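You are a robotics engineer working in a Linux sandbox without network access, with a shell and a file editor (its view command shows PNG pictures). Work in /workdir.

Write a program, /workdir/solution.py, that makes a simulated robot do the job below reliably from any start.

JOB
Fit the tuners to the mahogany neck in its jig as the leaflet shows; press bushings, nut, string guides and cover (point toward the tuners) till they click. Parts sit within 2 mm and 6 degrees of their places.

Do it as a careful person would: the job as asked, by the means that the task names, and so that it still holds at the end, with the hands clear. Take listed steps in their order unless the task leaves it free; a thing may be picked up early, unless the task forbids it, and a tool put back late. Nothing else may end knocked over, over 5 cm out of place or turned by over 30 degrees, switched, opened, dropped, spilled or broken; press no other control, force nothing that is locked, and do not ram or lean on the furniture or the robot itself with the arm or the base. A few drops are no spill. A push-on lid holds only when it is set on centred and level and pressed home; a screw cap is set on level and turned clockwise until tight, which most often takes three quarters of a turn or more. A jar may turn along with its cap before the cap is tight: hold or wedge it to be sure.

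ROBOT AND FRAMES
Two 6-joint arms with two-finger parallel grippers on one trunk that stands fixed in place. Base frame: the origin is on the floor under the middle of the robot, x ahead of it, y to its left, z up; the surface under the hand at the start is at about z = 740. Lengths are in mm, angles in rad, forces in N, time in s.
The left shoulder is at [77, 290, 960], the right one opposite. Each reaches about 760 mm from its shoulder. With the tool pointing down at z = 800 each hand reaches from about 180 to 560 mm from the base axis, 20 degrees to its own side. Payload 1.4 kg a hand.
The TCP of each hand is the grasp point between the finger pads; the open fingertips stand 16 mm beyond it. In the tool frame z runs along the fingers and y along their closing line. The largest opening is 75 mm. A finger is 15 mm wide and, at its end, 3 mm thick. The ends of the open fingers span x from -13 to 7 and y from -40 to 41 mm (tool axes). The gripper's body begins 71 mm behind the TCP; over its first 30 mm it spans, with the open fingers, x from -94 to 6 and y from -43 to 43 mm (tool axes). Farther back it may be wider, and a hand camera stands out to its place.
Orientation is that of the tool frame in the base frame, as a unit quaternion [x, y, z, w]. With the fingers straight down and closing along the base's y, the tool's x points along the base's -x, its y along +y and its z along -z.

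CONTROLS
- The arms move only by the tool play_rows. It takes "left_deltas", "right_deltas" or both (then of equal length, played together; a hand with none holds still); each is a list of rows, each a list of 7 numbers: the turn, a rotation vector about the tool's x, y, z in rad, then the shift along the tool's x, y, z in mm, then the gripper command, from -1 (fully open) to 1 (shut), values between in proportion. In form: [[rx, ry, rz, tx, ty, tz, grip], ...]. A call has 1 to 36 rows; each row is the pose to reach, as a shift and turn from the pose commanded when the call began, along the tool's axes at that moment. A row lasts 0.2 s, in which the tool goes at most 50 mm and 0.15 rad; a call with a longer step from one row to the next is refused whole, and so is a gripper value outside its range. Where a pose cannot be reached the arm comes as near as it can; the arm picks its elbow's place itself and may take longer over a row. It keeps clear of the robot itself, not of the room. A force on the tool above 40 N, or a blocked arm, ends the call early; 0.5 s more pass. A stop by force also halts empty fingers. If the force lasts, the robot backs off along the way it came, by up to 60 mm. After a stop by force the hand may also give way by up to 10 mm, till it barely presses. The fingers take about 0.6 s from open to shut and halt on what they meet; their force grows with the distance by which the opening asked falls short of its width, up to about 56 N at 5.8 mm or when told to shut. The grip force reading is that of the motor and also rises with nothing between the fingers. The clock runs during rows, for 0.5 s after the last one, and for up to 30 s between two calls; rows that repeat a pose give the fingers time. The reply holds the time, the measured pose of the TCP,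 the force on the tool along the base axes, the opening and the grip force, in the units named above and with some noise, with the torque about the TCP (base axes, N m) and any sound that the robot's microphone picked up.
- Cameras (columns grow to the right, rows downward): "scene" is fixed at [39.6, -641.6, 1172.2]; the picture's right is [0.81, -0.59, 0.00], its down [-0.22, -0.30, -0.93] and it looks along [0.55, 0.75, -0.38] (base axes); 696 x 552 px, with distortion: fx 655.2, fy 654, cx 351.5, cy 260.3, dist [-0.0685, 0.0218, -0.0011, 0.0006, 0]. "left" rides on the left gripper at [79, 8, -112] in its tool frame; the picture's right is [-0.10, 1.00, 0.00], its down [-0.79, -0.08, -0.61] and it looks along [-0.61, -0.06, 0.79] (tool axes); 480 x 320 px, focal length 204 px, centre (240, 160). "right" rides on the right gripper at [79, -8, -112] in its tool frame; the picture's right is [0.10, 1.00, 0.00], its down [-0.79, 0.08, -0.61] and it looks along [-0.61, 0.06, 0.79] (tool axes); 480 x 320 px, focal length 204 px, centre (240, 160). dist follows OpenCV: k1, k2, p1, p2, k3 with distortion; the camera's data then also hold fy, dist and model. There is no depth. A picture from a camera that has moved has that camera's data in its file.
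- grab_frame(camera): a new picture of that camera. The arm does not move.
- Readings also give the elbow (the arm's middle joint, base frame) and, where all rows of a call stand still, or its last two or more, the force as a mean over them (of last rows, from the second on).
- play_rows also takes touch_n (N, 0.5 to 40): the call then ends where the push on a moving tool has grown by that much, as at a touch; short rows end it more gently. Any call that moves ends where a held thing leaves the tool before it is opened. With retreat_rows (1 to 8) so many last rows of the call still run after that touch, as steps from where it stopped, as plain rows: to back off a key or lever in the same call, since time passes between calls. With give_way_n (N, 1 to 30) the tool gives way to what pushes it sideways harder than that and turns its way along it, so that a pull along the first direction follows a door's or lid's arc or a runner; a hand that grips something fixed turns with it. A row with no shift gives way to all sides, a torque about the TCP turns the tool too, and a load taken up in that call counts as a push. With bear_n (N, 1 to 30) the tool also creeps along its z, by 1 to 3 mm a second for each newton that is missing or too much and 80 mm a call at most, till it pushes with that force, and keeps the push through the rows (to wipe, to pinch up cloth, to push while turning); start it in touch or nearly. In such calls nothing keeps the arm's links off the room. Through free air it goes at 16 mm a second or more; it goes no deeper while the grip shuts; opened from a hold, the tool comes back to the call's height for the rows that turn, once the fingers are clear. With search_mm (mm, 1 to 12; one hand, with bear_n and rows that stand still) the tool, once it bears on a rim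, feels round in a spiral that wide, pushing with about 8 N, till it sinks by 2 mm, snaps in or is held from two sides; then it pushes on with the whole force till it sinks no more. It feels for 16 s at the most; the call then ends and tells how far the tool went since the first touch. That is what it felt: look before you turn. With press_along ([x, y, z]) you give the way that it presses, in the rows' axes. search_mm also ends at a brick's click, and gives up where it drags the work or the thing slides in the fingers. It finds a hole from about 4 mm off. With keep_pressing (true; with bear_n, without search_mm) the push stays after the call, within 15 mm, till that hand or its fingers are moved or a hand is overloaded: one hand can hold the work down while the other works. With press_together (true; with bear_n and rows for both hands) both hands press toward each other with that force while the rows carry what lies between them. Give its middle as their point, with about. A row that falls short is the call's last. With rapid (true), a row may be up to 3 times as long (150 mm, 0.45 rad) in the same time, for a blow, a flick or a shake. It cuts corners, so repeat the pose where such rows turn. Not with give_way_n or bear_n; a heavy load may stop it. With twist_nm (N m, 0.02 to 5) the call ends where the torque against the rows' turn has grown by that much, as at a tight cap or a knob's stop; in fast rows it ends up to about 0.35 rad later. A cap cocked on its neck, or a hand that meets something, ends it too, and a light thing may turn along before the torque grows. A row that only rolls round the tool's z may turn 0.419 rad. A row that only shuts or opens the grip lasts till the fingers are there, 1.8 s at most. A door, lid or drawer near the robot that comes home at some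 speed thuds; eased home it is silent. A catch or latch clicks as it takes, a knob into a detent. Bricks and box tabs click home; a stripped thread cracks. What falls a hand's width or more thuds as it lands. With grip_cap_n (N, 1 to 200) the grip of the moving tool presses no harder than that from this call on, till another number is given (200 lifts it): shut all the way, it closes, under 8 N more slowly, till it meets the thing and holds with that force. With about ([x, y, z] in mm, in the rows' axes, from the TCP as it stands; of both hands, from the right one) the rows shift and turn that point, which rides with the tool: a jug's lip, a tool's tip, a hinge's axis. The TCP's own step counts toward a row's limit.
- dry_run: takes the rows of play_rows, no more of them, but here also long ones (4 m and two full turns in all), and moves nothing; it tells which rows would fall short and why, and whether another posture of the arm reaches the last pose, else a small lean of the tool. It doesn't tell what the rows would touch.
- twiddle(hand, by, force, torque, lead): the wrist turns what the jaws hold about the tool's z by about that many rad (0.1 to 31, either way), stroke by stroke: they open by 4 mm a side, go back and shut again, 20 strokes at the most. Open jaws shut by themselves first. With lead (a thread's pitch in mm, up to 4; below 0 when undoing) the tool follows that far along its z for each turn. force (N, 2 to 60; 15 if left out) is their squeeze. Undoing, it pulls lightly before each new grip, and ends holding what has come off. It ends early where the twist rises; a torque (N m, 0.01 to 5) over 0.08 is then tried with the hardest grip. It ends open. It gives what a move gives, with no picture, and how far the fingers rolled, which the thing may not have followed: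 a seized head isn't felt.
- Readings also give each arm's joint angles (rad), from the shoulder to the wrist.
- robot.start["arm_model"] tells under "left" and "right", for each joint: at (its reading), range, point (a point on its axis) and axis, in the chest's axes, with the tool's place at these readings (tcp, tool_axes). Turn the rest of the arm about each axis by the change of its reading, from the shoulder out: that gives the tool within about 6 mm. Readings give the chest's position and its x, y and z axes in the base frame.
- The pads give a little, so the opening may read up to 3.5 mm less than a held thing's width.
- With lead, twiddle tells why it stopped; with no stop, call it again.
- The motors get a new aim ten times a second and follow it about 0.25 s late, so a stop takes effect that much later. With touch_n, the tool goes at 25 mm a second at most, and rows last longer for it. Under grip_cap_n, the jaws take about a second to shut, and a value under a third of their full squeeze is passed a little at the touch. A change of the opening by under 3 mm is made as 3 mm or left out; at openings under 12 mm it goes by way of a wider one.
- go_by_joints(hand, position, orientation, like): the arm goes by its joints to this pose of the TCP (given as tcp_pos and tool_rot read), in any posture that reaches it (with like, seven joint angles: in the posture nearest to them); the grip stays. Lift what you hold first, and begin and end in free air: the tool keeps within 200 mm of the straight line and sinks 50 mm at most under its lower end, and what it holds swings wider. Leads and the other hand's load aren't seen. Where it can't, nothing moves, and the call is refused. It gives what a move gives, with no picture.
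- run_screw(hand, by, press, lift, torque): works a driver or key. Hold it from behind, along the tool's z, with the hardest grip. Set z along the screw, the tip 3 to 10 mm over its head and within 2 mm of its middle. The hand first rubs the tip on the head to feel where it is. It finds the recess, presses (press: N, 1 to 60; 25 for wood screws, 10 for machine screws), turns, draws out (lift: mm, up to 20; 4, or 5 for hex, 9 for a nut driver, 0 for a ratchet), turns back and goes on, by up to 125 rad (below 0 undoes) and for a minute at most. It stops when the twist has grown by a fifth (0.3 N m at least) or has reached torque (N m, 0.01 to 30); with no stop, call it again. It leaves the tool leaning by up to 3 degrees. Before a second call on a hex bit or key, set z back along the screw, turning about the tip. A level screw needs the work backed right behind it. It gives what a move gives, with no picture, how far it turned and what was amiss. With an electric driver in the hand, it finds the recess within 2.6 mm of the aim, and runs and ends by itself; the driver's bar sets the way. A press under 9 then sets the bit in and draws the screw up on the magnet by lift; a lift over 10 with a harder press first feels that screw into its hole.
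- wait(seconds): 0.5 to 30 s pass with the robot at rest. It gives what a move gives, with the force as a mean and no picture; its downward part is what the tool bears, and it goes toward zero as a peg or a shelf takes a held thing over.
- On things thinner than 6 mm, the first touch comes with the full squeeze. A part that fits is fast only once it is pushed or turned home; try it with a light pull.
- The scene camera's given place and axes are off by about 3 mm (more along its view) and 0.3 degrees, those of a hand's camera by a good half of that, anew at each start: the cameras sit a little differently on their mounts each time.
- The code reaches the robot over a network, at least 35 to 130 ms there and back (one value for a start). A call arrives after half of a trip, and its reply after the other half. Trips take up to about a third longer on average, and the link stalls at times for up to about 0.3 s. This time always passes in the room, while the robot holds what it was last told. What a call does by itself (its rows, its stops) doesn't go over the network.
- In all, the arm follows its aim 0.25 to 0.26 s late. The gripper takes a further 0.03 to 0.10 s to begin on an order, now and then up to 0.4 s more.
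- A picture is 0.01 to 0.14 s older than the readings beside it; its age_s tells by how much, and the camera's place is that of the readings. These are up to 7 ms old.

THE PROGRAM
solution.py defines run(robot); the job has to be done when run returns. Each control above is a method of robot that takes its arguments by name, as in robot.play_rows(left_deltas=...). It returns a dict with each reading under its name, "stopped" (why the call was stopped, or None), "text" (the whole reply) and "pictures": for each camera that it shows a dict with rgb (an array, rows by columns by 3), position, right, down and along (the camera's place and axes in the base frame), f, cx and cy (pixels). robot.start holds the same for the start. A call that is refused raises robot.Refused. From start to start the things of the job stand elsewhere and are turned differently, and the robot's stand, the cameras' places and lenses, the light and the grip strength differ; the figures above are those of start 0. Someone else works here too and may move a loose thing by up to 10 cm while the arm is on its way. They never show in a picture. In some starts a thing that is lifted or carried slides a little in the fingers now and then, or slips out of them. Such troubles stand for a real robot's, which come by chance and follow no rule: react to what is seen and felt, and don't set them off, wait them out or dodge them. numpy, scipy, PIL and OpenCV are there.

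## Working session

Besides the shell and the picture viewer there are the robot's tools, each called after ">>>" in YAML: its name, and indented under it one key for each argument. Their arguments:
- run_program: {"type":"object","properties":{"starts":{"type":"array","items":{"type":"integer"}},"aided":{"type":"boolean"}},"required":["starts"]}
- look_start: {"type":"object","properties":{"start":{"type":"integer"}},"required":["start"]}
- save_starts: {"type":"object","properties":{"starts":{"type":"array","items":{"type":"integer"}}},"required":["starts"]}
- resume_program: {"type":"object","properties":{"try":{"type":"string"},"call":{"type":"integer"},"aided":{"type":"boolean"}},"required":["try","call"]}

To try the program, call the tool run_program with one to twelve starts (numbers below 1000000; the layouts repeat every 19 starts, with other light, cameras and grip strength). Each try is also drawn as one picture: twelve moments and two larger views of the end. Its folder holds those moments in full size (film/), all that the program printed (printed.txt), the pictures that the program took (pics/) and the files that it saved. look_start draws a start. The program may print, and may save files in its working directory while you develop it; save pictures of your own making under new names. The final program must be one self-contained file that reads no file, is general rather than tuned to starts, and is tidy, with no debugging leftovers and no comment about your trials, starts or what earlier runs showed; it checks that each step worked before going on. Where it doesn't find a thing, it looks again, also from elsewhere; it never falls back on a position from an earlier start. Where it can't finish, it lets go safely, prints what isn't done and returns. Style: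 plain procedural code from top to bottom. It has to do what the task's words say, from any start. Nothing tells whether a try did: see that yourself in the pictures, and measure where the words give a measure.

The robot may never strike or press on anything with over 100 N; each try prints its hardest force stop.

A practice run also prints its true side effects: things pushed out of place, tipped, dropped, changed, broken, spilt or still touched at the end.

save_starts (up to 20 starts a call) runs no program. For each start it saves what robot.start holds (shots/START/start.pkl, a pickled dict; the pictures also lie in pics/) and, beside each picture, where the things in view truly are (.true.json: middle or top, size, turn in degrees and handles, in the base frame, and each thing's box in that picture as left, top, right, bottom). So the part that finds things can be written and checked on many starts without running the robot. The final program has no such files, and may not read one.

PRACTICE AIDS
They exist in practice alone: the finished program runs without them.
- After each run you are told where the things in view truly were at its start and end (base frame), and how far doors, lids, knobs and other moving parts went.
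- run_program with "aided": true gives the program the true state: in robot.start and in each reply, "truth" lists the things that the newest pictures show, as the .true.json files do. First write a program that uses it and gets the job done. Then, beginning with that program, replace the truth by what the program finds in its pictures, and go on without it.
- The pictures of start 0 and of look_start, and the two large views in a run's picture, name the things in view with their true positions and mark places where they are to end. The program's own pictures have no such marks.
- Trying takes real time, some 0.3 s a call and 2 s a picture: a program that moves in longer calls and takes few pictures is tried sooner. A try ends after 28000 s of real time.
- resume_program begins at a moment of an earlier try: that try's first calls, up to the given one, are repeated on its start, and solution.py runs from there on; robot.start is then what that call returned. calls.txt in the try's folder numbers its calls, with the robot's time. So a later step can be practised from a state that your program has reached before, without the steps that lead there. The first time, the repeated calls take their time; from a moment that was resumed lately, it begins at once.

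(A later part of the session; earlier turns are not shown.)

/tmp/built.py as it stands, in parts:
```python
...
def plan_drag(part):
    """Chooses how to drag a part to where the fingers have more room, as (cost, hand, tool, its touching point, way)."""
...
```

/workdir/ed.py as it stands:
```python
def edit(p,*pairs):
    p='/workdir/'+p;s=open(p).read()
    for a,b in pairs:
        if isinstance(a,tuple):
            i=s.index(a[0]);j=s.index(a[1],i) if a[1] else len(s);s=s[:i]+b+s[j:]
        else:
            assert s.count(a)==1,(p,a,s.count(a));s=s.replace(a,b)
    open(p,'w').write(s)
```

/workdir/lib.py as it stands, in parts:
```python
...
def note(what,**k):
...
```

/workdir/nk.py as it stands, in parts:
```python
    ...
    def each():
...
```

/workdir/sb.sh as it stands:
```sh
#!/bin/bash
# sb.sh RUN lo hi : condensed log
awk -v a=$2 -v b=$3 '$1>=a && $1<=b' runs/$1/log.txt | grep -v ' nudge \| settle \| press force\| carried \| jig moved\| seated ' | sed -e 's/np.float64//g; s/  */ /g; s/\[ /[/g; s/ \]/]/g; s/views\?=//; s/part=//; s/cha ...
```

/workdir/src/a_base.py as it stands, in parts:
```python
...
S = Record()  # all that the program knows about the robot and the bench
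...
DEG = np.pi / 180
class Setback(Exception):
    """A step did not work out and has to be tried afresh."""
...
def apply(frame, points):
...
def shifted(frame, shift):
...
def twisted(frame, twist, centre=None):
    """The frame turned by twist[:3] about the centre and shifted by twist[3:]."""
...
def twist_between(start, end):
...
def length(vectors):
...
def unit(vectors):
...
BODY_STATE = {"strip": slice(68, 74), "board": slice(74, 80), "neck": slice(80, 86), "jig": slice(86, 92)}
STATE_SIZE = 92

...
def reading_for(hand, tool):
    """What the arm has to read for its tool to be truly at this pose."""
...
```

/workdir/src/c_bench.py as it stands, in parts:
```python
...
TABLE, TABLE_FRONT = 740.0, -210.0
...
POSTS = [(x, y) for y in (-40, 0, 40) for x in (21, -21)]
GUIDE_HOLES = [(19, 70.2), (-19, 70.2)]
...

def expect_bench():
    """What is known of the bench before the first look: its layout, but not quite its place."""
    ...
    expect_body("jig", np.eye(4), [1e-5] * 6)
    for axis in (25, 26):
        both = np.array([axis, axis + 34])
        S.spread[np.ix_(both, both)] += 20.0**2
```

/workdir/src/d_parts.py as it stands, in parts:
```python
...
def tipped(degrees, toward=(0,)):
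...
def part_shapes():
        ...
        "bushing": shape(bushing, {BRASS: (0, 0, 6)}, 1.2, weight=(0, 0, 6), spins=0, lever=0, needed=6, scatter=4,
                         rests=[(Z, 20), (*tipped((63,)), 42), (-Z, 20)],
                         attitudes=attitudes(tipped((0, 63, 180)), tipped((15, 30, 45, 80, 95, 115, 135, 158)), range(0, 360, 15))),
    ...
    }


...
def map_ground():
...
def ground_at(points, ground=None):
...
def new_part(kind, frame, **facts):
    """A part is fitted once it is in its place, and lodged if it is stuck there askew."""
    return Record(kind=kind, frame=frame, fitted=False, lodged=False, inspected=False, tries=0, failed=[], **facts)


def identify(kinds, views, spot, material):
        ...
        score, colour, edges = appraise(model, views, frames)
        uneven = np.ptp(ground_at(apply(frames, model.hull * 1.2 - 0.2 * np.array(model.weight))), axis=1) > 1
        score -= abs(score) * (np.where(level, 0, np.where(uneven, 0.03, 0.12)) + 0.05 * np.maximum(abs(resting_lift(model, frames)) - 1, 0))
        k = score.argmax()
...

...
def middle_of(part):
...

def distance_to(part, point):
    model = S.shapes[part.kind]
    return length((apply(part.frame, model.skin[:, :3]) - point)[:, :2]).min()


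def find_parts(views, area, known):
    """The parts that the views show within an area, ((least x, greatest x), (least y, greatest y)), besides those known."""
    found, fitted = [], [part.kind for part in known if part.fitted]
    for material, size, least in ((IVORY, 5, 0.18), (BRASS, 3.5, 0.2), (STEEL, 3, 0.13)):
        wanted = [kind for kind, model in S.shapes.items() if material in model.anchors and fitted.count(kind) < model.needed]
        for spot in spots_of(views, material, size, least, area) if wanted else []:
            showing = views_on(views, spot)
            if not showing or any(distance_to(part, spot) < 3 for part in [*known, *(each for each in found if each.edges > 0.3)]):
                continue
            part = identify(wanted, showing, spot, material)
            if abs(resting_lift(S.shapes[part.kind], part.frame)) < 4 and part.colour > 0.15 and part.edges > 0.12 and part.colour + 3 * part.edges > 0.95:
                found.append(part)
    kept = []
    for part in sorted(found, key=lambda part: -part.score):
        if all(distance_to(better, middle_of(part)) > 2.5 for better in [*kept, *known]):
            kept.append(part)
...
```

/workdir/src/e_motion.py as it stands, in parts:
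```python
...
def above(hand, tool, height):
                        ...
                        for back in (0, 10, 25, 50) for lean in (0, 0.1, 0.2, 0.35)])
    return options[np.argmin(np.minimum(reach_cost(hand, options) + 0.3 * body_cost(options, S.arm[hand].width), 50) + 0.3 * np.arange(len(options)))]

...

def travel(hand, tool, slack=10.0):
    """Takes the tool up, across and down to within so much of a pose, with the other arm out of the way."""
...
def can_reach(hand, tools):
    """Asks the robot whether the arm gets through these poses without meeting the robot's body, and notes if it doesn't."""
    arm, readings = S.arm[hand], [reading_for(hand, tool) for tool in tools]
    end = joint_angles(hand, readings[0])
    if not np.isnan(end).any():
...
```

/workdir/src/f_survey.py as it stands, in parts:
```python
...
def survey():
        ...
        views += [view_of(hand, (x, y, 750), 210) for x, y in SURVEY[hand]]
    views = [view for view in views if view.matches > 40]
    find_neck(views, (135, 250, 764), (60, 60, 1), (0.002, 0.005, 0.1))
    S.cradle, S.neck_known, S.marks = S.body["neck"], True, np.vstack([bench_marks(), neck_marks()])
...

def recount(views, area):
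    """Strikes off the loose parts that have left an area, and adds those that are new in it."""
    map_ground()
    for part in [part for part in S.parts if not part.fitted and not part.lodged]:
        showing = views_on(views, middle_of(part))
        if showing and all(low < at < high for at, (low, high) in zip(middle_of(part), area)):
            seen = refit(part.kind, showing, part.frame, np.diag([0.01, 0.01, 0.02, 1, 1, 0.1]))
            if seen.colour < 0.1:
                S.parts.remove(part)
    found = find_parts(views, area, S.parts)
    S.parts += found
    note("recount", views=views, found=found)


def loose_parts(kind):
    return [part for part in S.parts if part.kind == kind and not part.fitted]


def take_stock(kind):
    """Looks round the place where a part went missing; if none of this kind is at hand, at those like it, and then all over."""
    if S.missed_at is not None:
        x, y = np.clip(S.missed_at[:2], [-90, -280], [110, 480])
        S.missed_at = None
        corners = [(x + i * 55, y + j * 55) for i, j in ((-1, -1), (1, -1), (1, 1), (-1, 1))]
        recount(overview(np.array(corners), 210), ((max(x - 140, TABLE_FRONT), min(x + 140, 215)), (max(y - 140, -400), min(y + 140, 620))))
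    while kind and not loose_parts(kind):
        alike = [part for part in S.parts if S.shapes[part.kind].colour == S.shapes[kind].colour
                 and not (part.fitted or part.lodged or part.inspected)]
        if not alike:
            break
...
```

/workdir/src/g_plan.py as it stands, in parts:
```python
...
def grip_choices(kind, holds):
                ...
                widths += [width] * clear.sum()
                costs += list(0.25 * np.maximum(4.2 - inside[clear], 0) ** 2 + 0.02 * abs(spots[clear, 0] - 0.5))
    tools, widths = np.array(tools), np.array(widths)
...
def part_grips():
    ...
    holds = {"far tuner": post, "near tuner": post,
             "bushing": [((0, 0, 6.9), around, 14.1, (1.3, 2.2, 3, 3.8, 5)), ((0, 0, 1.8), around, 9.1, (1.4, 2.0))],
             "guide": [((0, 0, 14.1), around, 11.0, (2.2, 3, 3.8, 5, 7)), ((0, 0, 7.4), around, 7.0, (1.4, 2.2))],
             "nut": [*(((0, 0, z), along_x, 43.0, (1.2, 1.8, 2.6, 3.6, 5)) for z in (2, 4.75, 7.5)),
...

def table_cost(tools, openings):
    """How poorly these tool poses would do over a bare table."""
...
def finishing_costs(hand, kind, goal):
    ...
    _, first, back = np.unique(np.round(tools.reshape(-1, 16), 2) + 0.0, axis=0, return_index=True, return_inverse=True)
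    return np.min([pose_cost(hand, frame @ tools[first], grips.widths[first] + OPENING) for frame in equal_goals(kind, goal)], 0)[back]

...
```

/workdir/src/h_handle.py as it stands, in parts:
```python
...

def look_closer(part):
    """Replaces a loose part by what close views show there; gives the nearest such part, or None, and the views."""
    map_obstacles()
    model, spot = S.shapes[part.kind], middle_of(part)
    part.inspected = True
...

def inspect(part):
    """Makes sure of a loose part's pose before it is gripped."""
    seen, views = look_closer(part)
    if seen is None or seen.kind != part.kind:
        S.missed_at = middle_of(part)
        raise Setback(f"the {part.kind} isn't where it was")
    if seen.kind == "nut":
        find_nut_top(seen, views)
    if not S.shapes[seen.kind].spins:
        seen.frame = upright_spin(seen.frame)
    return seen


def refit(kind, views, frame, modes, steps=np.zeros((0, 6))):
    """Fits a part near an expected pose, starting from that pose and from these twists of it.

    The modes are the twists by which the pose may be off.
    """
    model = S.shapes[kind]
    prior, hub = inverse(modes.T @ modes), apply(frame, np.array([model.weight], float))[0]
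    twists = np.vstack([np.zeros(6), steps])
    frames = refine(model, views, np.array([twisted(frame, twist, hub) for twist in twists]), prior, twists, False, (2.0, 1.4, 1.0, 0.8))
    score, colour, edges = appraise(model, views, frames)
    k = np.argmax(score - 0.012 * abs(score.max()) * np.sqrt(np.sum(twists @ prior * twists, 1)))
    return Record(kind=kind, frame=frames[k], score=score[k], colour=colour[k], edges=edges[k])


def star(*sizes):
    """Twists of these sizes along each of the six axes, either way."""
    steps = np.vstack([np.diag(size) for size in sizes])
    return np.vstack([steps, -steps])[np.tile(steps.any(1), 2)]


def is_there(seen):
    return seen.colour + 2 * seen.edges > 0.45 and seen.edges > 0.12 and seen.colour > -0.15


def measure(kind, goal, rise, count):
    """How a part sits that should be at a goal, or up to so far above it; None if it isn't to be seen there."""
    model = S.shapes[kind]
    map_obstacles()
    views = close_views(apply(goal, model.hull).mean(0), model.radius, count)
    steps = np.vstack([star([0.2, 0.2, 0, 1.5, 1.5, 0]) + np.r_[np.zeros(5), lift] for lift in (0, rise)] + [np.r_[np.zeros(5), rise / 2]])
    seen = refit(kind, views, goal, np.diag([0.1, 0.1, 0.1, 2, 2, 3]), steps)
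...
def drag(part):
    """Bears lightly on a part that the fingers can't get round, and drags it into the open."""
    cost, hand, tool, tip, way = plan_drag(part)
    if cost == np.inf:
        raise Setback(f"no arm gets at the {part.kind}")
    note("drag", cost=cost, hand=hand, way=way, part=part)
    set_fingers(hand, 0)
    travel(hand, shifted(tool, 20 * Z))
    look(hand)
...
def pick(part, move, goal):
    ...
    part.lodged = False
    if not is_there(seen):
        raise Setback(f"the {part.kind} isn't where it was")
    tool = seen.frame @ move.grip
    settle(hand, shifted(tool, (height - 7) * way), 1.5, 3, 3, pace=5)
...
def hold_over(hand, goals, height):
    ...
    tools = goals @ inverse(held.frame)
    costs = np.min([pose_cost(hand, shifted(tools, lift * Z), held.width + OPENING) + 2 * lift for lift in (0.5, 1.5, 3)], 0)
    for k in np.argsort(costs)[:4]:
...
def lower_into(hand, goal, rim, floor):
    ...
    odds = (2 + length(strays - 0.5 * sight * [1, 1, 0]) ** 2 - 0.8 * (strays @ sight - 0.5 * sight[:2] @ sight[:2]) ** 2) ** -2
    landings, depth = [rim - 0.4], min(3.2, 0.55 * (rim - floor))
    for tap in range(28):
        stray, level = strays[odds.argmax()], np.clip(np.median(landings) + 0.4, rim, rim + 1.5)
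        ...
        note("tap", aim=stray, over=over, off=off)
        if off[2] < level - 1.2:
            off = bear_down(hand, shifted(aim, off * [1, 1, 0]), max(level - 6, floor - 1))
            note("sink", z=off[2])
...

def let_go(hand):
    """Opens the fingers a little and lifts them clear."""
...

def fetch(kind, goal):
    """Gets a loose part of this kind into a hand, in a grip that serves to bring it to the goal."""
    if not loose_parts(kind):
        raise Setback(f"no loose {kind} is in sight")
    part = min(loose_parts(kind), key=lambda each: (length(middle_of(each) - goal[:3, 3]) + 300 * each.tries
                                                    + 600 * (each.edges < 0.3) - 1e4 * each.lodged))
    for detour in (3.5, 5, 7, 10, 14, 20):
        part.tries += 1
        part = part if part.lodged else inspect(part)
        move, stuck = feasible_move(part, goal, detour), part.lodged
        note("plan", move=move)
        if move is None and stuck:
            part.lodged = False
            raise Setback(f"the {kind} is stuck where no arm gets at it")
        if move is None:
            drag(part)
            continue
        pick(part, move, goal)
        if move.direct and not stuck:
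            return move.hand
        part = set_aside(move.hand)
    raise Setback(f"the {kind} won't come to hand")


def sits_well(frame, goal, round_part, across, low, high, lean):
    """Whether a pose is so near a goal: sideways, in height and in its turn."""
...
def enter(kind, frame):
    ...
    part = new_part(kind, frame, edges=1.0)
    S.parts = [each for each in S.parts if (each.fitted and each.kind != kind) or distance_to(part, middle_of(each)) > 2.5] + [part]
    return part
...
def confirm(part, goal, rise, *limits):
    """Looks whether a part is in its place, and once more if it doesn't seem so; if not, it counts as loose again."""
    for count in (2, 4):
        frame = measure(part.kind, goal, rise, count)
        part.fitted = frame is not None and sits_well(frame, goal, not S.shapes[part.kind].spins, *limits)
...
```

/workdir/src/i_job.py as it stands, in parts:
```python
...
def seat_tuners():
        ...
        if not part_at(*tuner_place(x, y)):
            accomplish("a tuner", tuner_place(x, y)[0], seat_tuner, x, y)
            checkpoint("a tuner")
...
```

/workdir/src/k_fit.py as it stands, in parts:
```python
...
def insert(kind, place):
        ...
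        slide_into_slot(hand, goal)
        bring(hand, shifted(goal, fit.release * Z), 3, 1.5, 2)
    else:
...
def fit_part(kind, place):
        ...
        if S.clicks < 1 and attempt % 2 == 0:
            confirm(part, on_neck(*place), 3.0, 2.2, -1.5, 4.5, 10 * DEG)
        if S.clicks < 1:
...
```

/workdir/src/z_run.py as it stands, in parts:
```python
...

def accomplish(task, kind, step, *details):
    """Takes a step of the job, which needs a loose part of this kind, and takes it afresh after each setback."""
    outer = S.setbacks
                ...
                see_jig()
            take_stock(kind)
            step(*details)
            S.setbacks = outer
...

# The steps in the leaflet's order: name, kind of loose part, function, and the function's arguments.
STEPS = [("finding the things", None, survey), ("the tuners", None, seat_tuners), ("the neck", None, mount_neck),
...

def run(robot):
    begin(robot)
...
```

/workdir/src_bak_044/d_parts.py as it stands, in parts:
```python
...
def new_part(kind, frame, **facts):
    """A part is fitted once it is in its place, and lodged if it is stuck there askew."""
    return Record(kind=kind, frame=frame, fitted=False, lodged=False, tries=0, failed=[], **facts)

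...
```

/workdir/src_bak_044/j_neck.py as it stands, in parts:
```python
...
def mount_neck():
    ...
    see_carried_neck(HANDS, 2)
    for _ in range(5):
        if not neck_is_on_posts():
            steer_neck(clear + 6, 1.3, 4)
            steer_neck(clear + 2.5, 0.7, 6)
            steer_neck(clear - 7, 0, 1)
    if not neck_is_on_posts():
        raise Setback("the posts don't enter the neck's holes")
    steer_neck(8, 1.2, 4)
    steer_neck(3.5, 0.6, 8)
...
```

```bash
cd /workdir && cp -r src src_bak_059 && python - <<'E'
from ed import edit
edit('src/h_handle.py',
 (('def look_closer(part):','def refit('),'''def inspect(part):
    """Replaces a loose part by what close views show there; gives the nearest such part, or None."""
    map_obstacles()
    model, spot = S.shapes[part.kind], middle_of(part)
    part.tries += 1
    views = close_views(apply(part.frame, model.hull).mean(0), model.radius)
    area = [(spot[k] - model.radius - 8, spot[k] + model.radius + 8) for k in (0, 1)]
    S.parts = [each for each in S.parts if each is not part and not (is_doubtful(each) and lies_within(each, area))]
    found = [each for each in find_parts(views, area, S.parts) if each.colour + 4 * each.edges > 1.5 - 0.06 * S.setbacks]
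    S.parts += found
    note("inspect", views=views, part=part, found=found)
    seen = min(found, key=lambda each: length(middle_of(each) - spot) + 15 * (each.kind != part.kind), default=None)
    if seen:
        seen.tries, seen.failed = part.tries, part.failed
        if seen.kind == "nut":
            find_nut_top(seen, views)
        if not S.shapes[seen.kind].spins:
            seen.frame = upright_spin(seen.frame)
    return seen


def find_loose(kind, near):
    """Inspects the parts that look like this kind until one proves to be so, and searches the bench when none is left."""
    def rank(part):
        glint = is_doubtful(part) and any(each.fitted and distance_to(each, middle_of(part)) < 25 for each in S.parts)
        return (length(middle_of(part) - near) + 300 * part.tries + 500 * is_doubtful(part) + 2000 * (part.kind != kind)
                + 3000 * glint - 1e4 * part.lodged)

    searched = False
    for _ in range(20):
        alike = [part for part in S.parts if not part.fitted and S.shapes[part.kind].colour == S.shapes[kind].colour
                 and (part.kind == kind or not (part.tries or part.lodged))]
        if not alike and searched:
            break
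        if not alike:
            search_bench()
            searched = True
            continue
        part = min(alike, key=rank)
        seen = part if part.lodged else inspect(part)
        if seen and seen.kind == kind:
            return seen
        if not seen and part.kind == kind and rank(part) < 3000:
            search_round(middle_of(part))
    raise Setback(f"no loose {kind} is in sight")


'''),
 (('def fetch(kind, goal):','def sits_well('),'''def fetch(kind, goal):
    """Gets a loose part of this kind into a hand, in a grip that serves to bring it to the goal."""
    part = find_loose(kind, goal[:3, 3])
    for detour in (3.5, 5, 7, 10, 14, 20):
        move, stuck = feasible_move(part, goal, detour), part.lodged
        note("plan", move=move)
        if move is None and stuck:
            part.lodged = False
            raise Setback(f"the {kind} is stuck where no arm gets at it")
        if move is None:
            drag(part)
        else:
            pick(part, move, goal)
            if move.direct and not stuck:
                return move.hand
            part = set_aside(move.hand)
        S.missed_at, part = middle_of(part), inspect(part)
        if part is None or part.kind != kind:
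            raise Setback(f"the {kind} isn't where it was put")
        S.missed_at = None
    raise Setback(f"the {kind} won't come to hand")


'''),
 ('''    landings, depth = [rim - 0.4], min(3.2, 0.55 * (rim - floor))
    for tap in range(28):''','''    kind, landings, depth = S.arm[hand].held.kind, [rim - 0.4], min(3.2, 0.55 * (rim - floor))
    for tap in range(21):'''),
 (('        if off[2] < level - 1.2:\n','def let_go('),'''        there = shifted(aim, off * [1, 1, 0])
        if off[2] < level - 1.2:
            off[2] = bear_down(hand, there, max(level - 6, floor - 1))[2]
            note("sink", z=off[2])
        if S.clicks > 0:
            return
        if off[2] < level - depth:
            beside_post = kind == "bushing" and length((there - goal)[:2, 3]) > 4.5
            if not beside_post:
                bring(hand, shifted(there, floor * Z), 3, 0.8, 3)
                return
            bring(hand, shifted(there, (level + 2) * Z), 3, 1.5, 2)
        landings.append(max(off[2], rim - 1.5))
        for touched in [stray, *np.linspace(stray + over, stray + off, 3) * [1, 1, 0]]:
            odds *= 1 - 0.27 * np.exp(-(length(strays - touched) / 1.1) ** 2)
    raise Setback(f"the {kind} won't go into its place")


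'''),
 ('for lift in (0, rise)] + [np.r_[np.zeros(5), rise / 2]])','for lift in np.arange(0, rise + 1, 3)])'),
 ('''    for count in (2, 4):
        frame = measure(part.kind, goal, rise, count)''','''    for count, reach in ((2, rise), (4, 14 if part.kind == "bushing" else rise + 3)):
        frame = measure(part.kind, goal, reach, count)'''),
 ('costs = np.min([pose_cost(hand, shifted(tools, lift * Z)','costs = np.min([fitting_cost(hand, shifted(tools, lift * Z)'),
 ('''    if not is_there(seen):
        raise Setback(f"the {part.kind} isn't where it was")
    tool = seen''','''    if not is_there(seen):
        raise Setback(f"the {part.kind} isn't where it was")
    tool = seen'''),
)
edit('src/f_survey.py',
 (('def recount(views, area):',None),'''def recount(views, area):
    """Strikes off the loose parts that have left an area, and adds those that are new in it."""
    map_ground()
    for part in [part for part in S.parts if not part.fitted and not part.lodged]:
        showing = views_on(views, middle_of(part))
        if showing and lies_within(part, area):
            seen = refit(part.kind, showing, part.frame, np.diag([0.01, 0.01, 0.02, 1, 1, 0.1]))
            if seen.colour < 0.1:
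                S.parts.remove(part)
    found = find_parts(views, area, [part for part in S.parts if not is_doubtful(part)])
    S.parts = [part for part in S.parts if not (is_doubtful(part) and any(overlap(each, part) for each in found))] + found
    note("recount", views=views, found=found)


def search_round(spot):
    """Looks round the place where a part went missing."""
    x, y = np.clip(spot[:2], [-90, -280], [110, 480])
    corners = [(x + i * 55, y + j * 55) for i, j in ((-1, -1), (1, -1), (1, 1), (-1, 1))]
    recount(overview(np.array(corners), 210), ((max(x - 140, TABLE_FRONT), min(x + 140, 215)), (max(y - 140, -400), min(y + 140, 620))))


def search_bench():
    """Lists the loose parts anew, from other places each time."""
    S.searches += 1
    targets = np.array(SURVEY["right"] + SURVEY["left"] + [(0, 0), (0, 160), (0, 320)]) + 45 * np.sin(S.searches * np.array([2.1, 1.3]))
    views = overview(targets, 190)
    S.parts = [part for part in S.parts if part.fitted or part.lodged]
    recount(views, ((TABLE_FRONT, 215), (-400, 620)))
'''),
 ('''    views = [view for view in views if view.matches > 40]
''','''    centre_origin()
    views = [view for view in views if view.matches > 40]
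'''),
)
edit('src/c_bench.py',
 ('def expect_bench():','''def centre_origin():
    """Moves the bench's place in the base frame by what the errors of both arms' feet have in common."""
    common = S.state[FEET].mean(0)
    S.origin, S.state[FEET] = S.origin - np.r_[common, 0], S.state[FEET] - common


def expect_bench():'''),
 ('''    for axis in (25, 26):
        both = np.array([axis, axis + 34])
''','''    for both in FEET.T:
'''))
edit('src/a_base.py',('STATE_SIZE = 92','FEET = np.array([[25, 26], [59, 60]])  # where the state holds each arm\'s shift along x and y\nSTATE_SIZE = 92'))
edit('src/d_parts.py',
 ('lodged=False, inspected=False, tries=0','lodged=False, tries=0'),
 ('(*tipped((63,)), 42)','(*tipped((63,)), 36)'),
 (('def distance_to(part, point):','def find_parts('),'''def distance_to(part, point):
    """How far a point is, seen from above, from what shows of a part."""
    skin = apply(part.frame, S.shapes[part.kind].skin[:, :3])
    return length((skin - point)[skin[:, 2] > ground_at(skin, S.footing) - 2, :2]).min(initial=np.inf)


def overlap(part, another):
    return distance_to(part, middle_of(another)) < 2.5


def lies_within(part, area):
    return all(low < at < high for at, (low, high) in zip(middle_of(part), area))


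def is_doubtful(part):
    return part.edges < 0.3 and not (part.fitted or part.lodged)


'''),
 ('(each for each in found if each.edges > 0.3)','(each for each in found if not is_doubtful(each))'),
 ('if all(distance_to(better, middle_of(part)) > 2.5 for better in [*kept, *known]):','if not any(overlap(better, part) for better in [*kept, *known]):'),
 ('''        uneven = np.ptp(ground_at(apply(frames, model.hull * 1.2 - 0.2 * np.array(model.weight))), axis=1) > 1
        score -= abs(score) * (np.where(level, 0, np.where(uneven, 0.03, 0.12))''','''        skin = apply(frames, model.skin[:, :3])
        under = np.max([ground_at(skin + step) for step in (X, Y, -X, -Y)], 0)
        propped = np.any((skin[..., 2] < under + 1.5) & (under > under.min(1, keepdims=True) + 1), 1)
        score -= abs(score) * (np.where(level, 0, np.where(propped, 0.03, 0.12))'''),
)
edit('src/h_handle.py',('or distance_to(part, middle_of(each)) > 2.5] + [part]','or not overlap(part, each)] + [part]'))
edit('src/g_plan.py',
 ('0.25 * np.maximum(4.2 - inside','0.33 * np.maximum(4.2 - inside'),
 ('9.1, (1.4, 2.0))','9.1, (1.4, 2.0, 2.5))'),('7.0, (1.4, 2.2))','7.0, (1.4, 2.2, 3.2))'),
 ('def table_cost(','''def fitting_cost(hand, tools, openings):
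    """How poorly these tool poses suit the fitting of a part, on which the camera should look well down."""
    dip = np.arcsin(-tools[:, 2, :3] @ unit(12 * Z - S.arm[hand].mount[:3, 3]))
    return pose_cost(hand, tools, openings) + (np.maximum(30 * DEG - dip, 0) / (14 * DEG)) ** 2


def table_cost('''),
 ('return np.min([pose_cost(hand, frame @ tools[first]','return np.min([fitting_cost(hand, frame @ tools[first]'))
edit('src/e_motion.py',
 ('''    return options[np.argmin(np.minimum(reach_cost(hand, options) + 0.3 * body_cost(options, S.arm[hand].width), 50) + 0.3 * np.arange(len(options)))]''',
  '''    ways = np.array([[twisted(tool, share * twist_between(tool, option)) for share in (0.25, 0.5, 0.75, 1)] for option in options])
    crowding = np.minimum(body_cost(ways, S.arm[hand].width), 30).mean(1)
    return options[np.argmin(np.minimum(reach_cost(hand, options), 50) + 0.5 * crowding + 0.3 * np.arange(len(options)))]'''),
 ('def travel(hand, tool, slack=10.0):','def travel(hand, tool, slack=15.0):'),
 ('''    arm, readings = S.arm[hand], [reading_for(hand, tool) for tool in tools]
''','''    arm, top = S.arm[hand], above(hand, tools[0], clear_height())
    readings = [reading_for(hand, tool) for tool in (top, *straight(top, tools[0], 25), *tools[1:])]
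'''))
edit('src/k_fit.py',
 ('bring(hand, shifted(goal, fit.release * Z), 3, 1.5, 2)','bring(hand, shifted(goal, fit.release * Z), 1.2, 1.2, 4)'),
 ('3.0, 2.2, -1.5, 4.5, 10 * DEG)','3.0, 2.2, -1.5, 4.5, 13 * DEG)'))
edit('src/z_run.py',
 ('def accomplish(task, kind, step, *details):\n    """Takes a step of the job, which needs a loose part of this kind, and takes it afresh after each setback."""','def accomplish(task, step, *details):\n    """Takes a step of the job, and takes it afresh after each setback."""'),
 ('''            take_stock(kind)
''','''            if S.missed_at is not None:
                spot, S.missed_at = S.missed_at, None
                search_round(spot)
'''),
 (('# The steps in the leaflet','def run(robot)'),'''# The steps in the leaflet's order: name, function, and the function's arguments.
STEPS = [("finding the things", survey), ("the tuners", seat_tuners), ("the neck", mount_neck),
         *((f"bushing {k + 1}", fit_part, "bushing", (x, y, 8.1)) for k, (x, y) in enumerate(POSTS)),
         ("the nut", fit_part, "nut", (0, 103.55, 20.3)), ("the cover", fit_part, "cover", (0, 74, 7.9)),
         *((f"string guide {k + 1}", fit_part, "guide", (x, y, 7.6)) for k, (x, y) in enumerate(GUIDE_HOLES)),
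         ("the last check of the neck", check_neck)]


'''))
edit('src/i_job.py',('accomplish("a tuner", tuner_place(x, y)[0], seat_tuner, x, y)','accomplish("a tuner", seat_tuner, x, y)'))
edit('lib.py',("    map_obstacles()\ndef savelog","    centre_origin();map_obstacles()\ndef savelog"))
E
grep -n "inspected\|loose_parts\|take_stock\|look_closer" src/*.py; sed -n '/^def body_cost/,/^def with_lag/p' src/e_motion.py | head -3; python build.py /tmp/b.py; python t32.py 2>&1 | tail -22 | cut -c1-200 | head -16
```

```text
def body_cost(tools, openings=25.0, margin=0.0):
    """A penalty for poses that bring the gripper near the shelf in front of the robot's shoulders."""
    centres = GRIPPER_BALLS[:, :3] + np.reshape(openings, (-1, 1, 1)) * GRIPPER_BALLS[:, 4:] * Y
unused top: set()
undefined: set()
2656 lines
 [   0.37   -0.87    0.31  358.89]
 [  -0.64    0.      0.77  742.35]
 [   0.      0.      0.      1.  ]]
tilt ok 1343
clash ok 0
body ok 0 reach ok 0
4.783694286896424
[-163.16  356.62  754.66] [-166.48  360.75  746.99]
reach 143 0.0
body 33 0.0
clash 275 0.0
all 20 0.0
0 5 0.0 [ 0.04  0.01  0.02 -7.62  4.87 -2.74]
10 5 0.005041654075526279 [ 0.04  0.01  0.02 -7.55  4.93 -3.04]
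350 5 0.005041654075526279 [ 0.04  0.01  0.02 -7.69  4.86 -2.46]
20 5 0.16978354206276433 [ 0.04  0.01  0.02 -7.47  5.04 -3.34]
```

```bash
cd /workdir && python - <<'E'
from ed import edit
edit('src/h_handle.py',
 ('''    cost, hand, tool, tip, way = plan_drag(part)
    if cost == np.inf:
        raise Setback(f"no arm gets at the {part.kind}")
    note("drag", cost=cost, hand=hand, way=way, part=part)
    set_fingers(hand, 0)
''','''    for _ in range(5):
        cost, hand, tool, tip, way = plan_drag(part)
        if cost < np.inf and set_fingers(hand, 0) and can_reach(hand, [shifted(tool, 20 * Z), tool, shifted(tool, way)]):
            break
    else:
        raise Setback(f"no arm gets at the {part.kind}")
    note("drag", cost=cost, hand=hand, way=way, part=part)
'''))
E
cat mk.py; cat rec.py | head -40; python mk.py - <<'E'
work()
E
cat solution.py; free -m
```

```text
# mk.py CHECKPOINT|- 'body' : writes an experiment as solution.py
import sys,textwrap
ck=sys.argv[1];body=sys.stdin.read()
open('/workdir/solution.py','w').write('''import os;os.environ['OMP_NUM_THREADS']='1';os.environ['OPENBLAS_NUM_THREADS']='1'
import sys;sys.path.insert(0,'/workdir')
from lib import *
from rec import Tape,DevStop
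def run(robot):
    robot=Tape(robot);t0=time.time()
    try:
        %s
%s
    except (Setback,DevStop) as e: print('STOP',repr(e))
    finally: savelog();print(robot.n,'%%.0fs'%%(time.time()-t0))
'''%("begin(robot)" if ck=='-' else "restore(robot,'/workdir/runs/%s.pkl')"%ck,textwrap.indent(body,' '*8)))
# development: a stand-in for the robot that counts calls and keeps the truth
class DevStop(BaseException): pass
class Tape:
    def __init__(s,robot):
        s.r=robot;s.start=robot.start;s.Refused=robot.Refused;s.n=0;s.made=0;s.limit=4500;s.truth=robot.start.get('truth')
    def __getattr__(s,name):
        f=getattr(s.r,name)
        def g(**k):
            s.n+=1;s.made+=1
            if s.made>s.limit: raise DevStop
            r=f(**k)
            if r.get('truth'): s.truth=r['truth']
            x=[l for l in r['text'].split('\n') if l and not l.startswith(('left_','right_','chest','time_s','left joints','right joints','head pan','truth','pictures'))]
            x=[l for l in x if not (l.startswith('stops so far'))]
            if name=='grab_frame': x=[l for l in x if 'heard' in l]
            if x and 'every row is in reach' not in x[0]:
                with open('log.txt','a') as o: print(s.n,'  >>',name,' | '.join(x)[:400],file=o)
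            return r
        return g
import os;os.environ['OMP_NUM_THREADS']='1';os.environ['OPENBLAS_NUM_THREADS']='1'
import sys;sys.path.insert(0,'/workdir')
from lib import *
from rec import Tape,DevStop
def run(robot):
    robot=Tape(robot);t0=time.time()
    try:
        begin(robot)
        work()

    except (Setback,DevStop) as e: print('STOP',repr(e))
    finally: savelog();print(robot.n,'%.0fs'%(time.time()-t0))
               total        used        free      shared  buff/cache   available
Mem:            3984         369        3363          13         499        3615
Swap:              0           0           0
```

>>> run_program:
  starts: [2,3,8,11,17,6]
  aided: true

```text
start 2: the program ran to its end; ended at 4863 s after 3961 calls; force stops 0; side effects: none; picture: runs/060_start2/film.png
truly, at the start (base frame, mm): mahogany neck middle [483.0, 54.0, 777.0], turned -89.0 degrees; bass side tuner middle [189.0, -406.0, 761.0], turned 96.0 degrees; bass side tuner middle [268.0, -287.0, 767.0], turned -23.0 degrees; bass side tuner middle [509.0, -311.0, 758.0], turned -26.0 degrees; treble side tuner middle [252.0, -386.0, 767.0], turned -178.0 degrees; treble side tuner middle [345.0, -394.0, 767.0], turned 90.0 degrees; treble side tuner middle [463.0, -431.0, 767.0], turned -159.0 degrees; tuner bushing middle [246.0, 16.0, 744.0], turned -74.0 degrees; tuner bushing middle [247.0, -118.0, 744.0], turned 151.0 degrees; tuner bushing middle [229.0, 106.0, 753.0], turned 141.0 degrees; tuner bushing middle [182.0, -117.0, 746.0], turned 107.0 degrees; tuner bushing middle [212.0, -167.0, 753.0], turned -90.0 degrees; tuner bushing middle [179.0, -181.0, 744.0], turned -90.0 degrees; bone nut middle [214.0, 244.0, 751.0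], turned 86.0 degrees; truss rod cover middle [176.0, 192.0, 746.0], turned -119.0 degrees; string guide middle [243.0, 180.0, 744.0], turned 127.0 degrees
truly, at the end (base frame, mm): mahogany neck middle [343.0, 71.0, 783.0], turned -90.0 degrees; bass side tuner middle [378.0, -130.0, 777.0], turned -90.0 degrees; bass side tuner middle [378.0, -170.0, 777.0], turned -90.0 degrees; tuner bushing middle [364.0, -126.0, 783.0], turned 151.0 degrees; bone nut middle [343.0, -63.0, 795.0], turned -90.0 degrees; string guide middle [243.0, 180.0, 744.0], turned 127.0 degrees; string guide middle [244.0, 64.0, 744.0], turned -90.0 degrees; tuner board middle [346.0, -355.0, 744.0], turned -90.0 degrees
bushing 2: the bushing has slid in the fingers
the nut: the nut has slid in the fingers
the nut: the nut has slid in the fingers
the nut: the nut has slid in the fingers
the nut: the nut has slid in the fingers
the nut: the nut has slid in the fingers
the nut: the nut has slid in the fingers
the cover: no arm gets at the cover
the cover: the right hand didn't get to its place
the cover: no arm gets at the cover
the cover: no arm gets at the cover
the cover: no loose cover is in sight
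the cover: no loose cover is in sight
the cover: no arm gets at the cover
the cover: the cover isn't where it was
the cover: no arm gets at the cover
the cover: no loose cover is in sight
the cover: no loose cover is in sight
the cover: no loose cover is in sight
the cover: the right hand didn't get to its place
the cover: no loose cover is in sight
Not done: the cover, string guide 1, string guide 2, the last check of the neck
3961 2281s

start 3: the program ran to its end; ended at 2919 s after 2298 calls; force stops 0; side effects: none; picture: runs/060_start3/film.png
truly, at the start (base frame, mm): mahogany neck middle [564.0, 230.0, 777.0], turned -92.0 degrees; bass side tuner middle [321.0, -118.0, 761.0], turned 115.0 degrees; bass side tuner middle [505.0, -292.0, 767.0], turned -173.0 degrees; bass side tuner middle [578.0, -176.0, 768.0], turned 123.0 degrees; treble side tuner middle [386.0, -302.0, 762.0], turned -169.0 degrees; treble side tuner middle [445.0, -244.0, 767.0], turned 90.0 degrees; treble side tuner middle [580.0, -239.0, 767.0], turned 118.0 degrees; tuner bushing middle [328.0, -53.0, 753.0], turned -88.0 degrees; tuner bushing middle [264.0, 269.0, 744.0], turned 118.0 degrees; tuner bushing middle [332.0, 79.0, 753.0], turned -94.0 degrees; tuner bushing middle [279.0, 186.0, 744.0], turned -88.0 degrees; tuner bushing middle [342.0, -13.0, 746.0], turned 180.0 degrees; tuner bushing middle [278.0, 77.0, 744.0], turned -38.0 degrees; bone nut middle [305.0, 326.0, 751.0], turned -147.0 degrees; truss rod cover middle [305.0, 366.0, 754.0], turned -85.0 degrees; string guide middle [320.0, 409.0, 753.0], turned -165.0 degrees
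truly, at the end (base frame, mm): mahogany neck middle [443.0, 222.0, 783.0], turned -90.0 degrees; neck jig middle [442.0, 222.0, 755.0], turned -90.0 degrees; fittings board middle [313.0, 169.0, 748.0], turned -90.0 degrees; tuner board middle [445.0, -205.0, 744.0], turned -90.0 degrees; neck cradle middle [564.0, 229.0, 752.0], turned -92.0 degrees
bushing 3: the bushing isn't in the fingers as it should be
bushing 6: the bushing isn't in the fingers as it should be
string guide 1: the guide isn't where it was
string guide 1: the guide isn't where it was put
string guide 1: the guide won't go into its place
string guide 2: the guide has slid in the fingers
string guide 2: the guide has slid in the fingers
All parts are fitted.
2298 1643s

start 8: the program ran to its end; ended at 3134 s after 2465 calls; force stops 0; side effects: none; picture: runs/060_start8/film.png
truly, at the start (base frame, mm): mahogany neck middle [520.0, 231.0, 777.0], turned -91.0 degrees; bass side tuner middle [242.0, -202.0, 762.0], turned 14.0 degrees; bass side tuner middle [330.0, -279.0, 767.0], turned -101.0 degrees; bass side tuner middle [550.0, -129.0, 758.0], turned -74.0 degrees; treble side tuner middle [323.0, -180.0, 767.0], turned 8.0 degrees; treble side tuner middle [408.0, -267.0, 767.0], turned 46.0 degrees; treble side tuner middle [519.0, -284.0, 767.0], turned -175.0 degrees; tuner bushing middle [273.0, 174.0, 753.0], turned 101.0 degrees; tuner bushing middle [278.0, -17.0, 753.0], turned 31.0 degrees; tuner bushing middle [268.0, 140.0, 753.0], turned -176.0 degrees; tuner bushing middle [238.0, 100.0, 753.0], turned -116.0 degrees; tuner bushing middle [253.0, -92.0, 746.0], turned 68.0 degrees; tuner bushing middle [238.0, 243.0, 753.0], turned -8.0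 degrees; bone nut middle [235.0, 412.0, 751.0], turned 159.0 degrees; truss rod cover middle [287.0, 221.0, 751.0], turned 172.0 degrees; string guide middle [258.0, 275.0, 758.0], turned -90.0 degrees
truly, at the end (base frame, mm): mahogany neck middle [392.0, 220.0, 783.0], turned -90.0 degrees; bass side tuner middle [428.0, 20.0, 777.0], turned -90.0 degrees; bass side tuner middle [428.0, -20.0, 777.0], turned -90.0 degrees; bass side tuner middle [429.0, -60.0, 777.0], turned -90.0 degrees; treble side tuner middle [357.0, 20.0, 777.0], turned 90.0 degrees; treble side tuner middle [357.0, -60.0, 777.0], turned 90.0 degrees; treble side tuner middle [357.0, -20.0, 777.0], turned 90.0 degrees; tuner bushing middle [414.0, 23.0, 783.0], turned -54.0 degrees; tuner bushing middle [414.0, -57.0, 783.0], turned -33.0 degrees; tuner bushing middle [372.0, -17.0, 783.0], turned 165.0 degrees; tuner bushing middle [414.0, -17.0, 783.0], turned -148.0 degrees; tuner bushing middle [372.0, -57.0, 783.0], turned 84.0 degrees; tuner bushing middle [372.0, 23.0, 783.0], turned -107.0 degrees; bone nut middle [393.0, 87.0, 795.0], turned -90.0 degrees; truss rod cover middle [393.0, 56.0, 783.0], turned -91.0 degrees; string guide middle [412.0, 53.0, 786.0], turned 91.0 degrees
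a tuner: the far tuner isn't in the fingers as it should be
the neck: the neck doesn't lie true
the nut: the nut has slid in the fingers
the nut: the nut won't go into its slot
string guide 1: the guide won't go into its place
All parts are fitted.
2465 1671s

start 11: the program ran to its end; ended at 778 s after 582 calls; force stops 0; side effects: none; picture: runs/060_start11/film.png
truly, at the start (base frame, mm): mahogany neck middle [663.0, 280.0, 777.0], turned -91.0 degrees; bass side tuner middle [455.0, -77.0, 768.0], turned -142.0 degrees; bass side tuner middle [699.0, -176.0, 762.0], turned -53.0 degrees; bass side tuner middle [690.0, -73.0, 762.0], turned 129.0 degrees; treble side tuner middle [394.0, -169.0, 762.0], turned 158.0 degrees; treble side tuner middle [602.0, -187.0, 767.0], turned 72.0 degrees; treble side tuner middle [495.0, -251.0, 762.0], turned -173.0 degrees; tuner bushing middle [443.0, 77.0, 747.0], turned 66.0 degrees; tuner bushing middle [413.0, 179.0, 753.0], turned -90.0 degrees; tuner bushing middle [431.0, -17.0, 753.0], turned -40.0 degrees; tuner bushing middle [421.0, 298.0, 753.0], turned 178.0 degrees; tuner bushing middle [379.0, -5.0, 744.0], turned 31.0 degrees; tuner bushing middle [380.0, 63.0, 744.0], turned -142.0 degrees; bone nut middle [463.0, 392.0, 742.0], turned 126.0 degrees; truss rod cover middle [396.0, 352.0, 754.0], turned 79.0 degrees; string guide middle [451.0, 226.0, 748.0], turned -22.0 degrees
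truly, at the end (base frame, mm): mahogany neck middle [663.0, 280.0, 777.0], turned -91.0 degrees; bass side tuner middle [579.0, -9.0, 777.0], turned -90.0 degrees; bass side tuner middle [699.0, -176.0, 762.0], turned -53.0 degrees; bass side tuner middle [690.0, -73.0, 762.0], turned 129.0 degrees; treble side tuner middle [394.0, -169.0, 762.0], turned 158.0 degrees; treble side tuner middle [534.0, -131.0, 767.0], turned 75.0 degrees; treble side tuner middle [495.0, -252.0, 762.0], turned -173.0 degrees; tuner bushing middle [443.0, 77.0, 747.0], turned 66.0 degrees; tuner bushing middle [413.0, 179.0, 753.0], turned -90.0 degrees; tuner bushing middle [431.0, -17.0, 753.0], turned -40.0 degrees; tuner bushing middle [421.0, 298.0, 753.0], turned 178.0 degrees; tuner bushing middle [379.0, -5.0, 744.0], turned 31.0 degrees; tuner bushing middle [380.0, 63.0, 744.0], turned -142.0 degrees; bone nut middle [463.0, 392.0, 742.0], turned 126.0 degrees; truss rod cover middle [396.0, 352.0, 754.0], turned 79.0 degrees; string guide middle [451.0, 226.0, 748.0], turned -22.0 degrees
a tuner: no camera gets near
a tuner: no camera gets near
a tuner: no camera gets near
a tuner: no camera gets near
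a tuner: no camera gets near
a tuner: no camera gets near
a tuner: no camera gets near
a tuner: no camera gets near
a tuner: no camera gets near
a tuner: no camera gets near
a tuner: no camera gets near
a tuner: no camera gets near
a tuner: no camera gets near
a tuner: no camera gets near
a tuner: no camera gets near
a tuner: no camera gets near
Not done: the tuners, the neck, bushing 1, bushing 2, bushing 3, bushing 4, bushing 5, bushing 6, the nut, the cover, string guide 1, string guide 2, the last check of the neck
582 488s

start 17: the program ran to its end; ended at 960 s after 986 calls; force stops 0; side effects: none; picture: runs/060_start17/film.png
truly, at the start (base frame, mm): mahogany neck middle [559.0, 180.0, 777.0], turned -91.0 degrees; bass side tuner middle [374.0, -231.0, 767.0], turned -157.0 degrees; bass side tuner middle [472.0, -278.0, 767.0], turned 7.0 degrees; bass side tuner middle [614.0, -215.0, 758.0], turned -48.0 degrees; treble side tuner middle [327.0, -366.0, 753.0], turned 75.0 degrees; treble side tuner middle [417.0, -313.0, 767.0], turned -178.0 degrees; treble side tuner middle [591.0, -283.0, 762.0], turned -45.0 degrees; tuner bushing middle [296.0, 135.0, 753.0], turned -125.0 degrees; tuner bushing middle [346.0, 216.0, 744.0], turned -10.0 degrees; tuner bushing middle [327.0, 12.0, 753.0], turned -87.0 degrees; tuner bushing middle [321.0, 76.0, 753.0], turned -39.0 degrees; tuner bushing middle [293.0, -150.0, 744.0], turned 24.0 degrees; tuner bushing middle [301.0, -41.0, 753.0], turned 164.0 degrees; bone nut middle [281.0, 372.0, 749.0], turned 180.0 degrees; truss rod cover middle [294.0, 225.0, 754.0], turned -87.0 degrees; string guide middle [351.0, 105.0, 748.0], turned -4.0 degrees
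truly, at the end (base frame, mm): mahogany neck middle [559.0, 180.0, 777.0], turned -91.0 degrees; bass side tuner middle [374.0, -231.0, 767.0], turned -157.0 degrees; bass side tuner middle [472.0, -278.0, 767.0], turned 7.0 degrees; bass side tuner middle [614.0, -215.0, 758.0], turned -48.0 degrees; treble side tuner middle [327.0, -366.0, 753.0], turned 75.0 degrees; treble side tuner middle [417.0, -313.0, 767.0], turned -178.0 degrees; treble side tuner middle [591.0, -283.0, 762.0], turned -45.0 degrees; tuner bushing middle [346.0, 216.0, 744.0], turned -10.0 degrees; tuner bushing middle [327.0, 12.0, 753.0], turned -87.0 degrees; tuner bushing middle [293.0, -150.0, 744.0], turned 24.0 degrees; tuner bushing middle [301.0, -41.0, 753.0], turned 164.0 degrees; bone nut middle [281.0, 372.0, 749.0], turned 180.0 degrees; truss rod cover middle [294.0, 225.0, 754.0], turned -87.0 degrees; string guide middle [265.0, 113.0, 744.0], turned 5.0 degrees; tuner board middle [445.0, -255.0, 744.0], turned -90.0 degrees; neck jig middle [442.0, 172.0, 755.0], turned -90.0 degrees
finding the things: the nest wasn't found
finding the things: the nest wasn't found
finding the things: the nest wasn't found
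finding the things: the nest wasn't found
finding the things: the nest wasn't found
finding the things: the nest wasn't found
finding the things: the nest wasn't found
finding the things: the nest wasn't found
finding the things: the nest wasn't found
finding the things: the nest wasn't found
finding the things: the nest wasn't found
finding the things: the nest wasn't found
finding the things: the nest wasn't found
finding the things: the nest wasn't found
Not done: finding the things, the tuners, the neck, bushing 1, bushing 2, bushing 3, bushing 4, bushing 5, bushing 6, the nut, the cover, string guide 1, string guide 2, the last check of the neck
986 424s

start 6: the program ran to its end; ended at 2598 s after 2042 calls; force stops 0; side effects: none; picture: runs/060_start6/film.png
truly, at the start (base frame, mm): mahogany neck middle [637.0, 226.0, 777.0], turned -88.0 degrees; bass side tuner middle [367.0, -136.0, 767.0], turned -55.0 degrees; bass side tuner middle [428.0, -150.0, 767.0], turned -5.0 degrees; bass side tuner middle [655.0, -163.0, 758.0], turned 1.0 degrees; treble side tuner middle [420.0, -268.0, 767.0], turned -87.0 degrees; treble side tuner middle [494.0, -230.0, 767.0], turned 107.0 degrees; treble side tuner middle [577.0, -268.0, 767.0], turned -101.0 degrees; tuner bushing middle [362.0, 175.0, 753.0], turned -90.0 degrees; tuner bushing middle [362.0, 127.0, 753.0], turned -90.0 degrees; tuner bushing middle [392.0, 245.0, 746.0], turned 68.0 degrees; tuner bushing middle [330.0, 45.0, 746.0], turned 157.0 degrees; tuner bushing middle [352.0, 96.0, 753.0], turned 174.0 degrees; tuner bushing middle [380.0, 42.0, 753.0], turned -178.0 degrees; bone nut middle [326.0, 418.0, 745.0], turned 178.0 degrees; truss rod cover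 middle [395.0, 320.0, 749.0], turned -7.0 degrees; string guide middle [397.0, 157.0, 744.0], turned -73.0 degrees
truly, at the end (base frame, mm): mahogany neck middle [494.0, 221.0, 783.0], turned -90.0 degrees; bass side tuner middle [529.0, -19.0, 777.0], turned -90.0 degrees; bass side tuner middle [529.0, -59.0, 777.0], turned -90.0 degrees; bass side tuner middle [529.0, 21.0, 777.0], turned -90.0 degrees; treble side tuner middle [457.0, -19.0, 777.0], turned 90.0 degrees; treble side tuner middle [457.0, -59.0, 777.0], turned 90.0 degrees; treble side tuner middle [457.0, 21.0, 777.0], turned 90.0 degrees; tuner bushing middle [514.0, 24.0, 783.0], turned 89.0 degrees; tuner bushing middle [472.0, -16.0, 783.0], turned 15.0 degrees; tuner bushing middle [472.0, 24.0, 783.0], turned 23.0 degrees; tuner bushing middle [472.0, -56.0, 783.0], turned -87.0 degrees; tuner bushing middle [514.0, -16.0, 783.0], turned 179.0 degrees; tuner bushing middle [514.0, -56.0, 783.0], turned 138.0 degrees; bone nut middle [493.0, 87.0, 795.0], turned 89.0 degrees; truss rod cover middle [493.0, 57.0, 783.0], turned -90.0 degrees; string guide middle [512.0, 54.0, 786.0], turned -156.0 degrees
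the neck: the neck doesn't lie true
the nut: the nut has slid in the fingers
the nut: the nut has slid in the fingers
string guide 1: the guide isn't where it was put
All parts are fitted.
2042 1405s
```

```bash
cd /workdir; cat mon.txt | tr '\n' ';'; pkill -f 'while true' ; ./sb.sh 060_start11 86 260 170 | head -40; ./sb.sh 060_start17 0 80 | head; ls runs/060_start17/pics | head -12
```

```text
10:16:43 370 1 0.14;10:18:43 1799 13 6.91;10:20:43 1983 13 10.56;10:22:43 1574 13 4.09;10:24:43 1076 11 1.66;10:26:43 1013 9 1.28;10:28:43 1014 9 0.50;10:30:43 1009 9 0.41;10:32:43 1024 9 0.76;10:34:43 1044 9 1.25;10:36:44 1024 9 1.18;10:38:44 1040 9 0.80;10:40:44 877 8 0.44;10:42:44 908 7 0.85;10:44:44 787 6 0.68;10:46:44 558 3 0.38;10:48:44 525 3 0.29;10:50:44 491 3 0.25;10:52:44 563 3 0.33;10:54:44 530 3 0.26;10:56:44 367 1 0.29;102 measure m348/77,m199/91 <far tuner [18.4 -38.9 765.1] t13 c-0.50 e0.13> off=[-3.2 12.2 1.4 -2.8 -0.9 5.4]
102 setback no camera gets near
120 measure m349/73,m196/88 <far tuner [20.6 -38.4 759.9] t13 c-0.48 e0.10> off=[0.5 13.4 0.8 -0.6 -0.6 0.2]
130 inspect m188/22,m328/108 <far tuner [-87.5 -100.5 744.5] t21 c0.63 e0.19> found=<far tuner [-94. -105.3 746.6] t27 c0.86 e0.38>
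132 plan right width=5.80 direct=True cost=4.68
139 before m178/0 <far tuner [-94.3 -105.6 746.6] t28 c0.59 e0.45> ch=[-0.4 -0.5 1. -0.4 -0.3 -0.]
147 shut miss=[-0.2 0. 0. 1.8 -0.3 0.5] width=4.80
154 held m337/8 <far tuner [24. -37.4 774.4] t1 c0.25 e0.41> ch=[0.4 -0. -11.2 0.5 0.4 1.2]
158 tap aim=[0.2 0.2 0.] over=[0.5 0.1 7.5] off=[2.3 0.8 6.1]
164 tap aim=[-0.2 0. 0.] over=[-1.4 -0.6 7.1] off=[5.3 2.5 6.8]
168 tap aim=[0.2 0.8 0.] over=[-0.2 -0.2 7.5] off=[2.1 1.3 6.6]
173 tap aim=[-0.2 -0.8 0.] over=[2.2 -1. 9.] off=[5. 1.2 6.7]
178 tap aim=[-0.2 -0.5 0.] over=[-0.9 -0.5 7.5] off=[2. 1.4 6.7]
183 tap aim=[0.2 1.5 0.] over=[0.1 -0.2 7.4] off=[4.3 1.7 6.8]
188 tap aim=[0.8 -0.8 0.] over=[0.3 0. 7.4] off=[1. 0.1 7.1]
191 held m393/29 <far tuner [24.3 -36.6 776.9] t2 c0.26 e0.40> ch=[0.5 -0.1 -1.4 0.3 0.5 -0.1]
196 tap aim=[-1. 0.5 0.] over=[0.8 -0.2 7.6] off=[2.6 2. 6.6]
202 tap aim=[-0.5 -1.5 0.] over=[0.5 -0.4 8.9] off=[5.8 3.5 6.4]
206 tap aim=[-1. 1. 0.] over=[0.3 0.6 8.1] off=[2.2 1.7 7.]
210 tap aim=[-1.5 -1.5 0.] over=[0.4 -0.3 8.3] off=[3.2 2.4 6.8]
215 tap aim=[-1.5 0. 0.] over=[0.1 2.1 8.8] off=[1.1 2.6 6.5]
220 tap aim=[-1.2 -0.2 0.] over=[-0.9 -2. 8.3] off=[0.6 -1.8 6.6]
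225 tap aim=[1. 2.2 0.] over=[-0.9 -2. 7.8] off=[-1.8 -2.2 6.6]
228 held m388/30 <far tuner [26.8 -32.5 774.8] t0 c0.29 e0.40> ch=[0.7 -0.1 -0.9 0.2 0.5 -0.1]
233 tap aim=[0.5 -1.8 0.] over=[-0.5 -0.7 7.2] off=[-2.4 -0.4 4.1]
234 sink z=0.70
245 measure m355/77,m202/93 <far tuner [21.5 -37.3 759.9] t0 c0.74 e0.45> off=[0. -0.1 -0.8 0.2 0.5 0.2]
245 checkpoint name=a tuner
246 setback no camera gets near
70 setback the nest wasn't found
000_left.json
000_left.png
000_right.json
000_right.png
000_scene.json
000_scene.png
004_right.json
004_right.png
006_right.json
006_right.png
008_right.json
008_right.png
```

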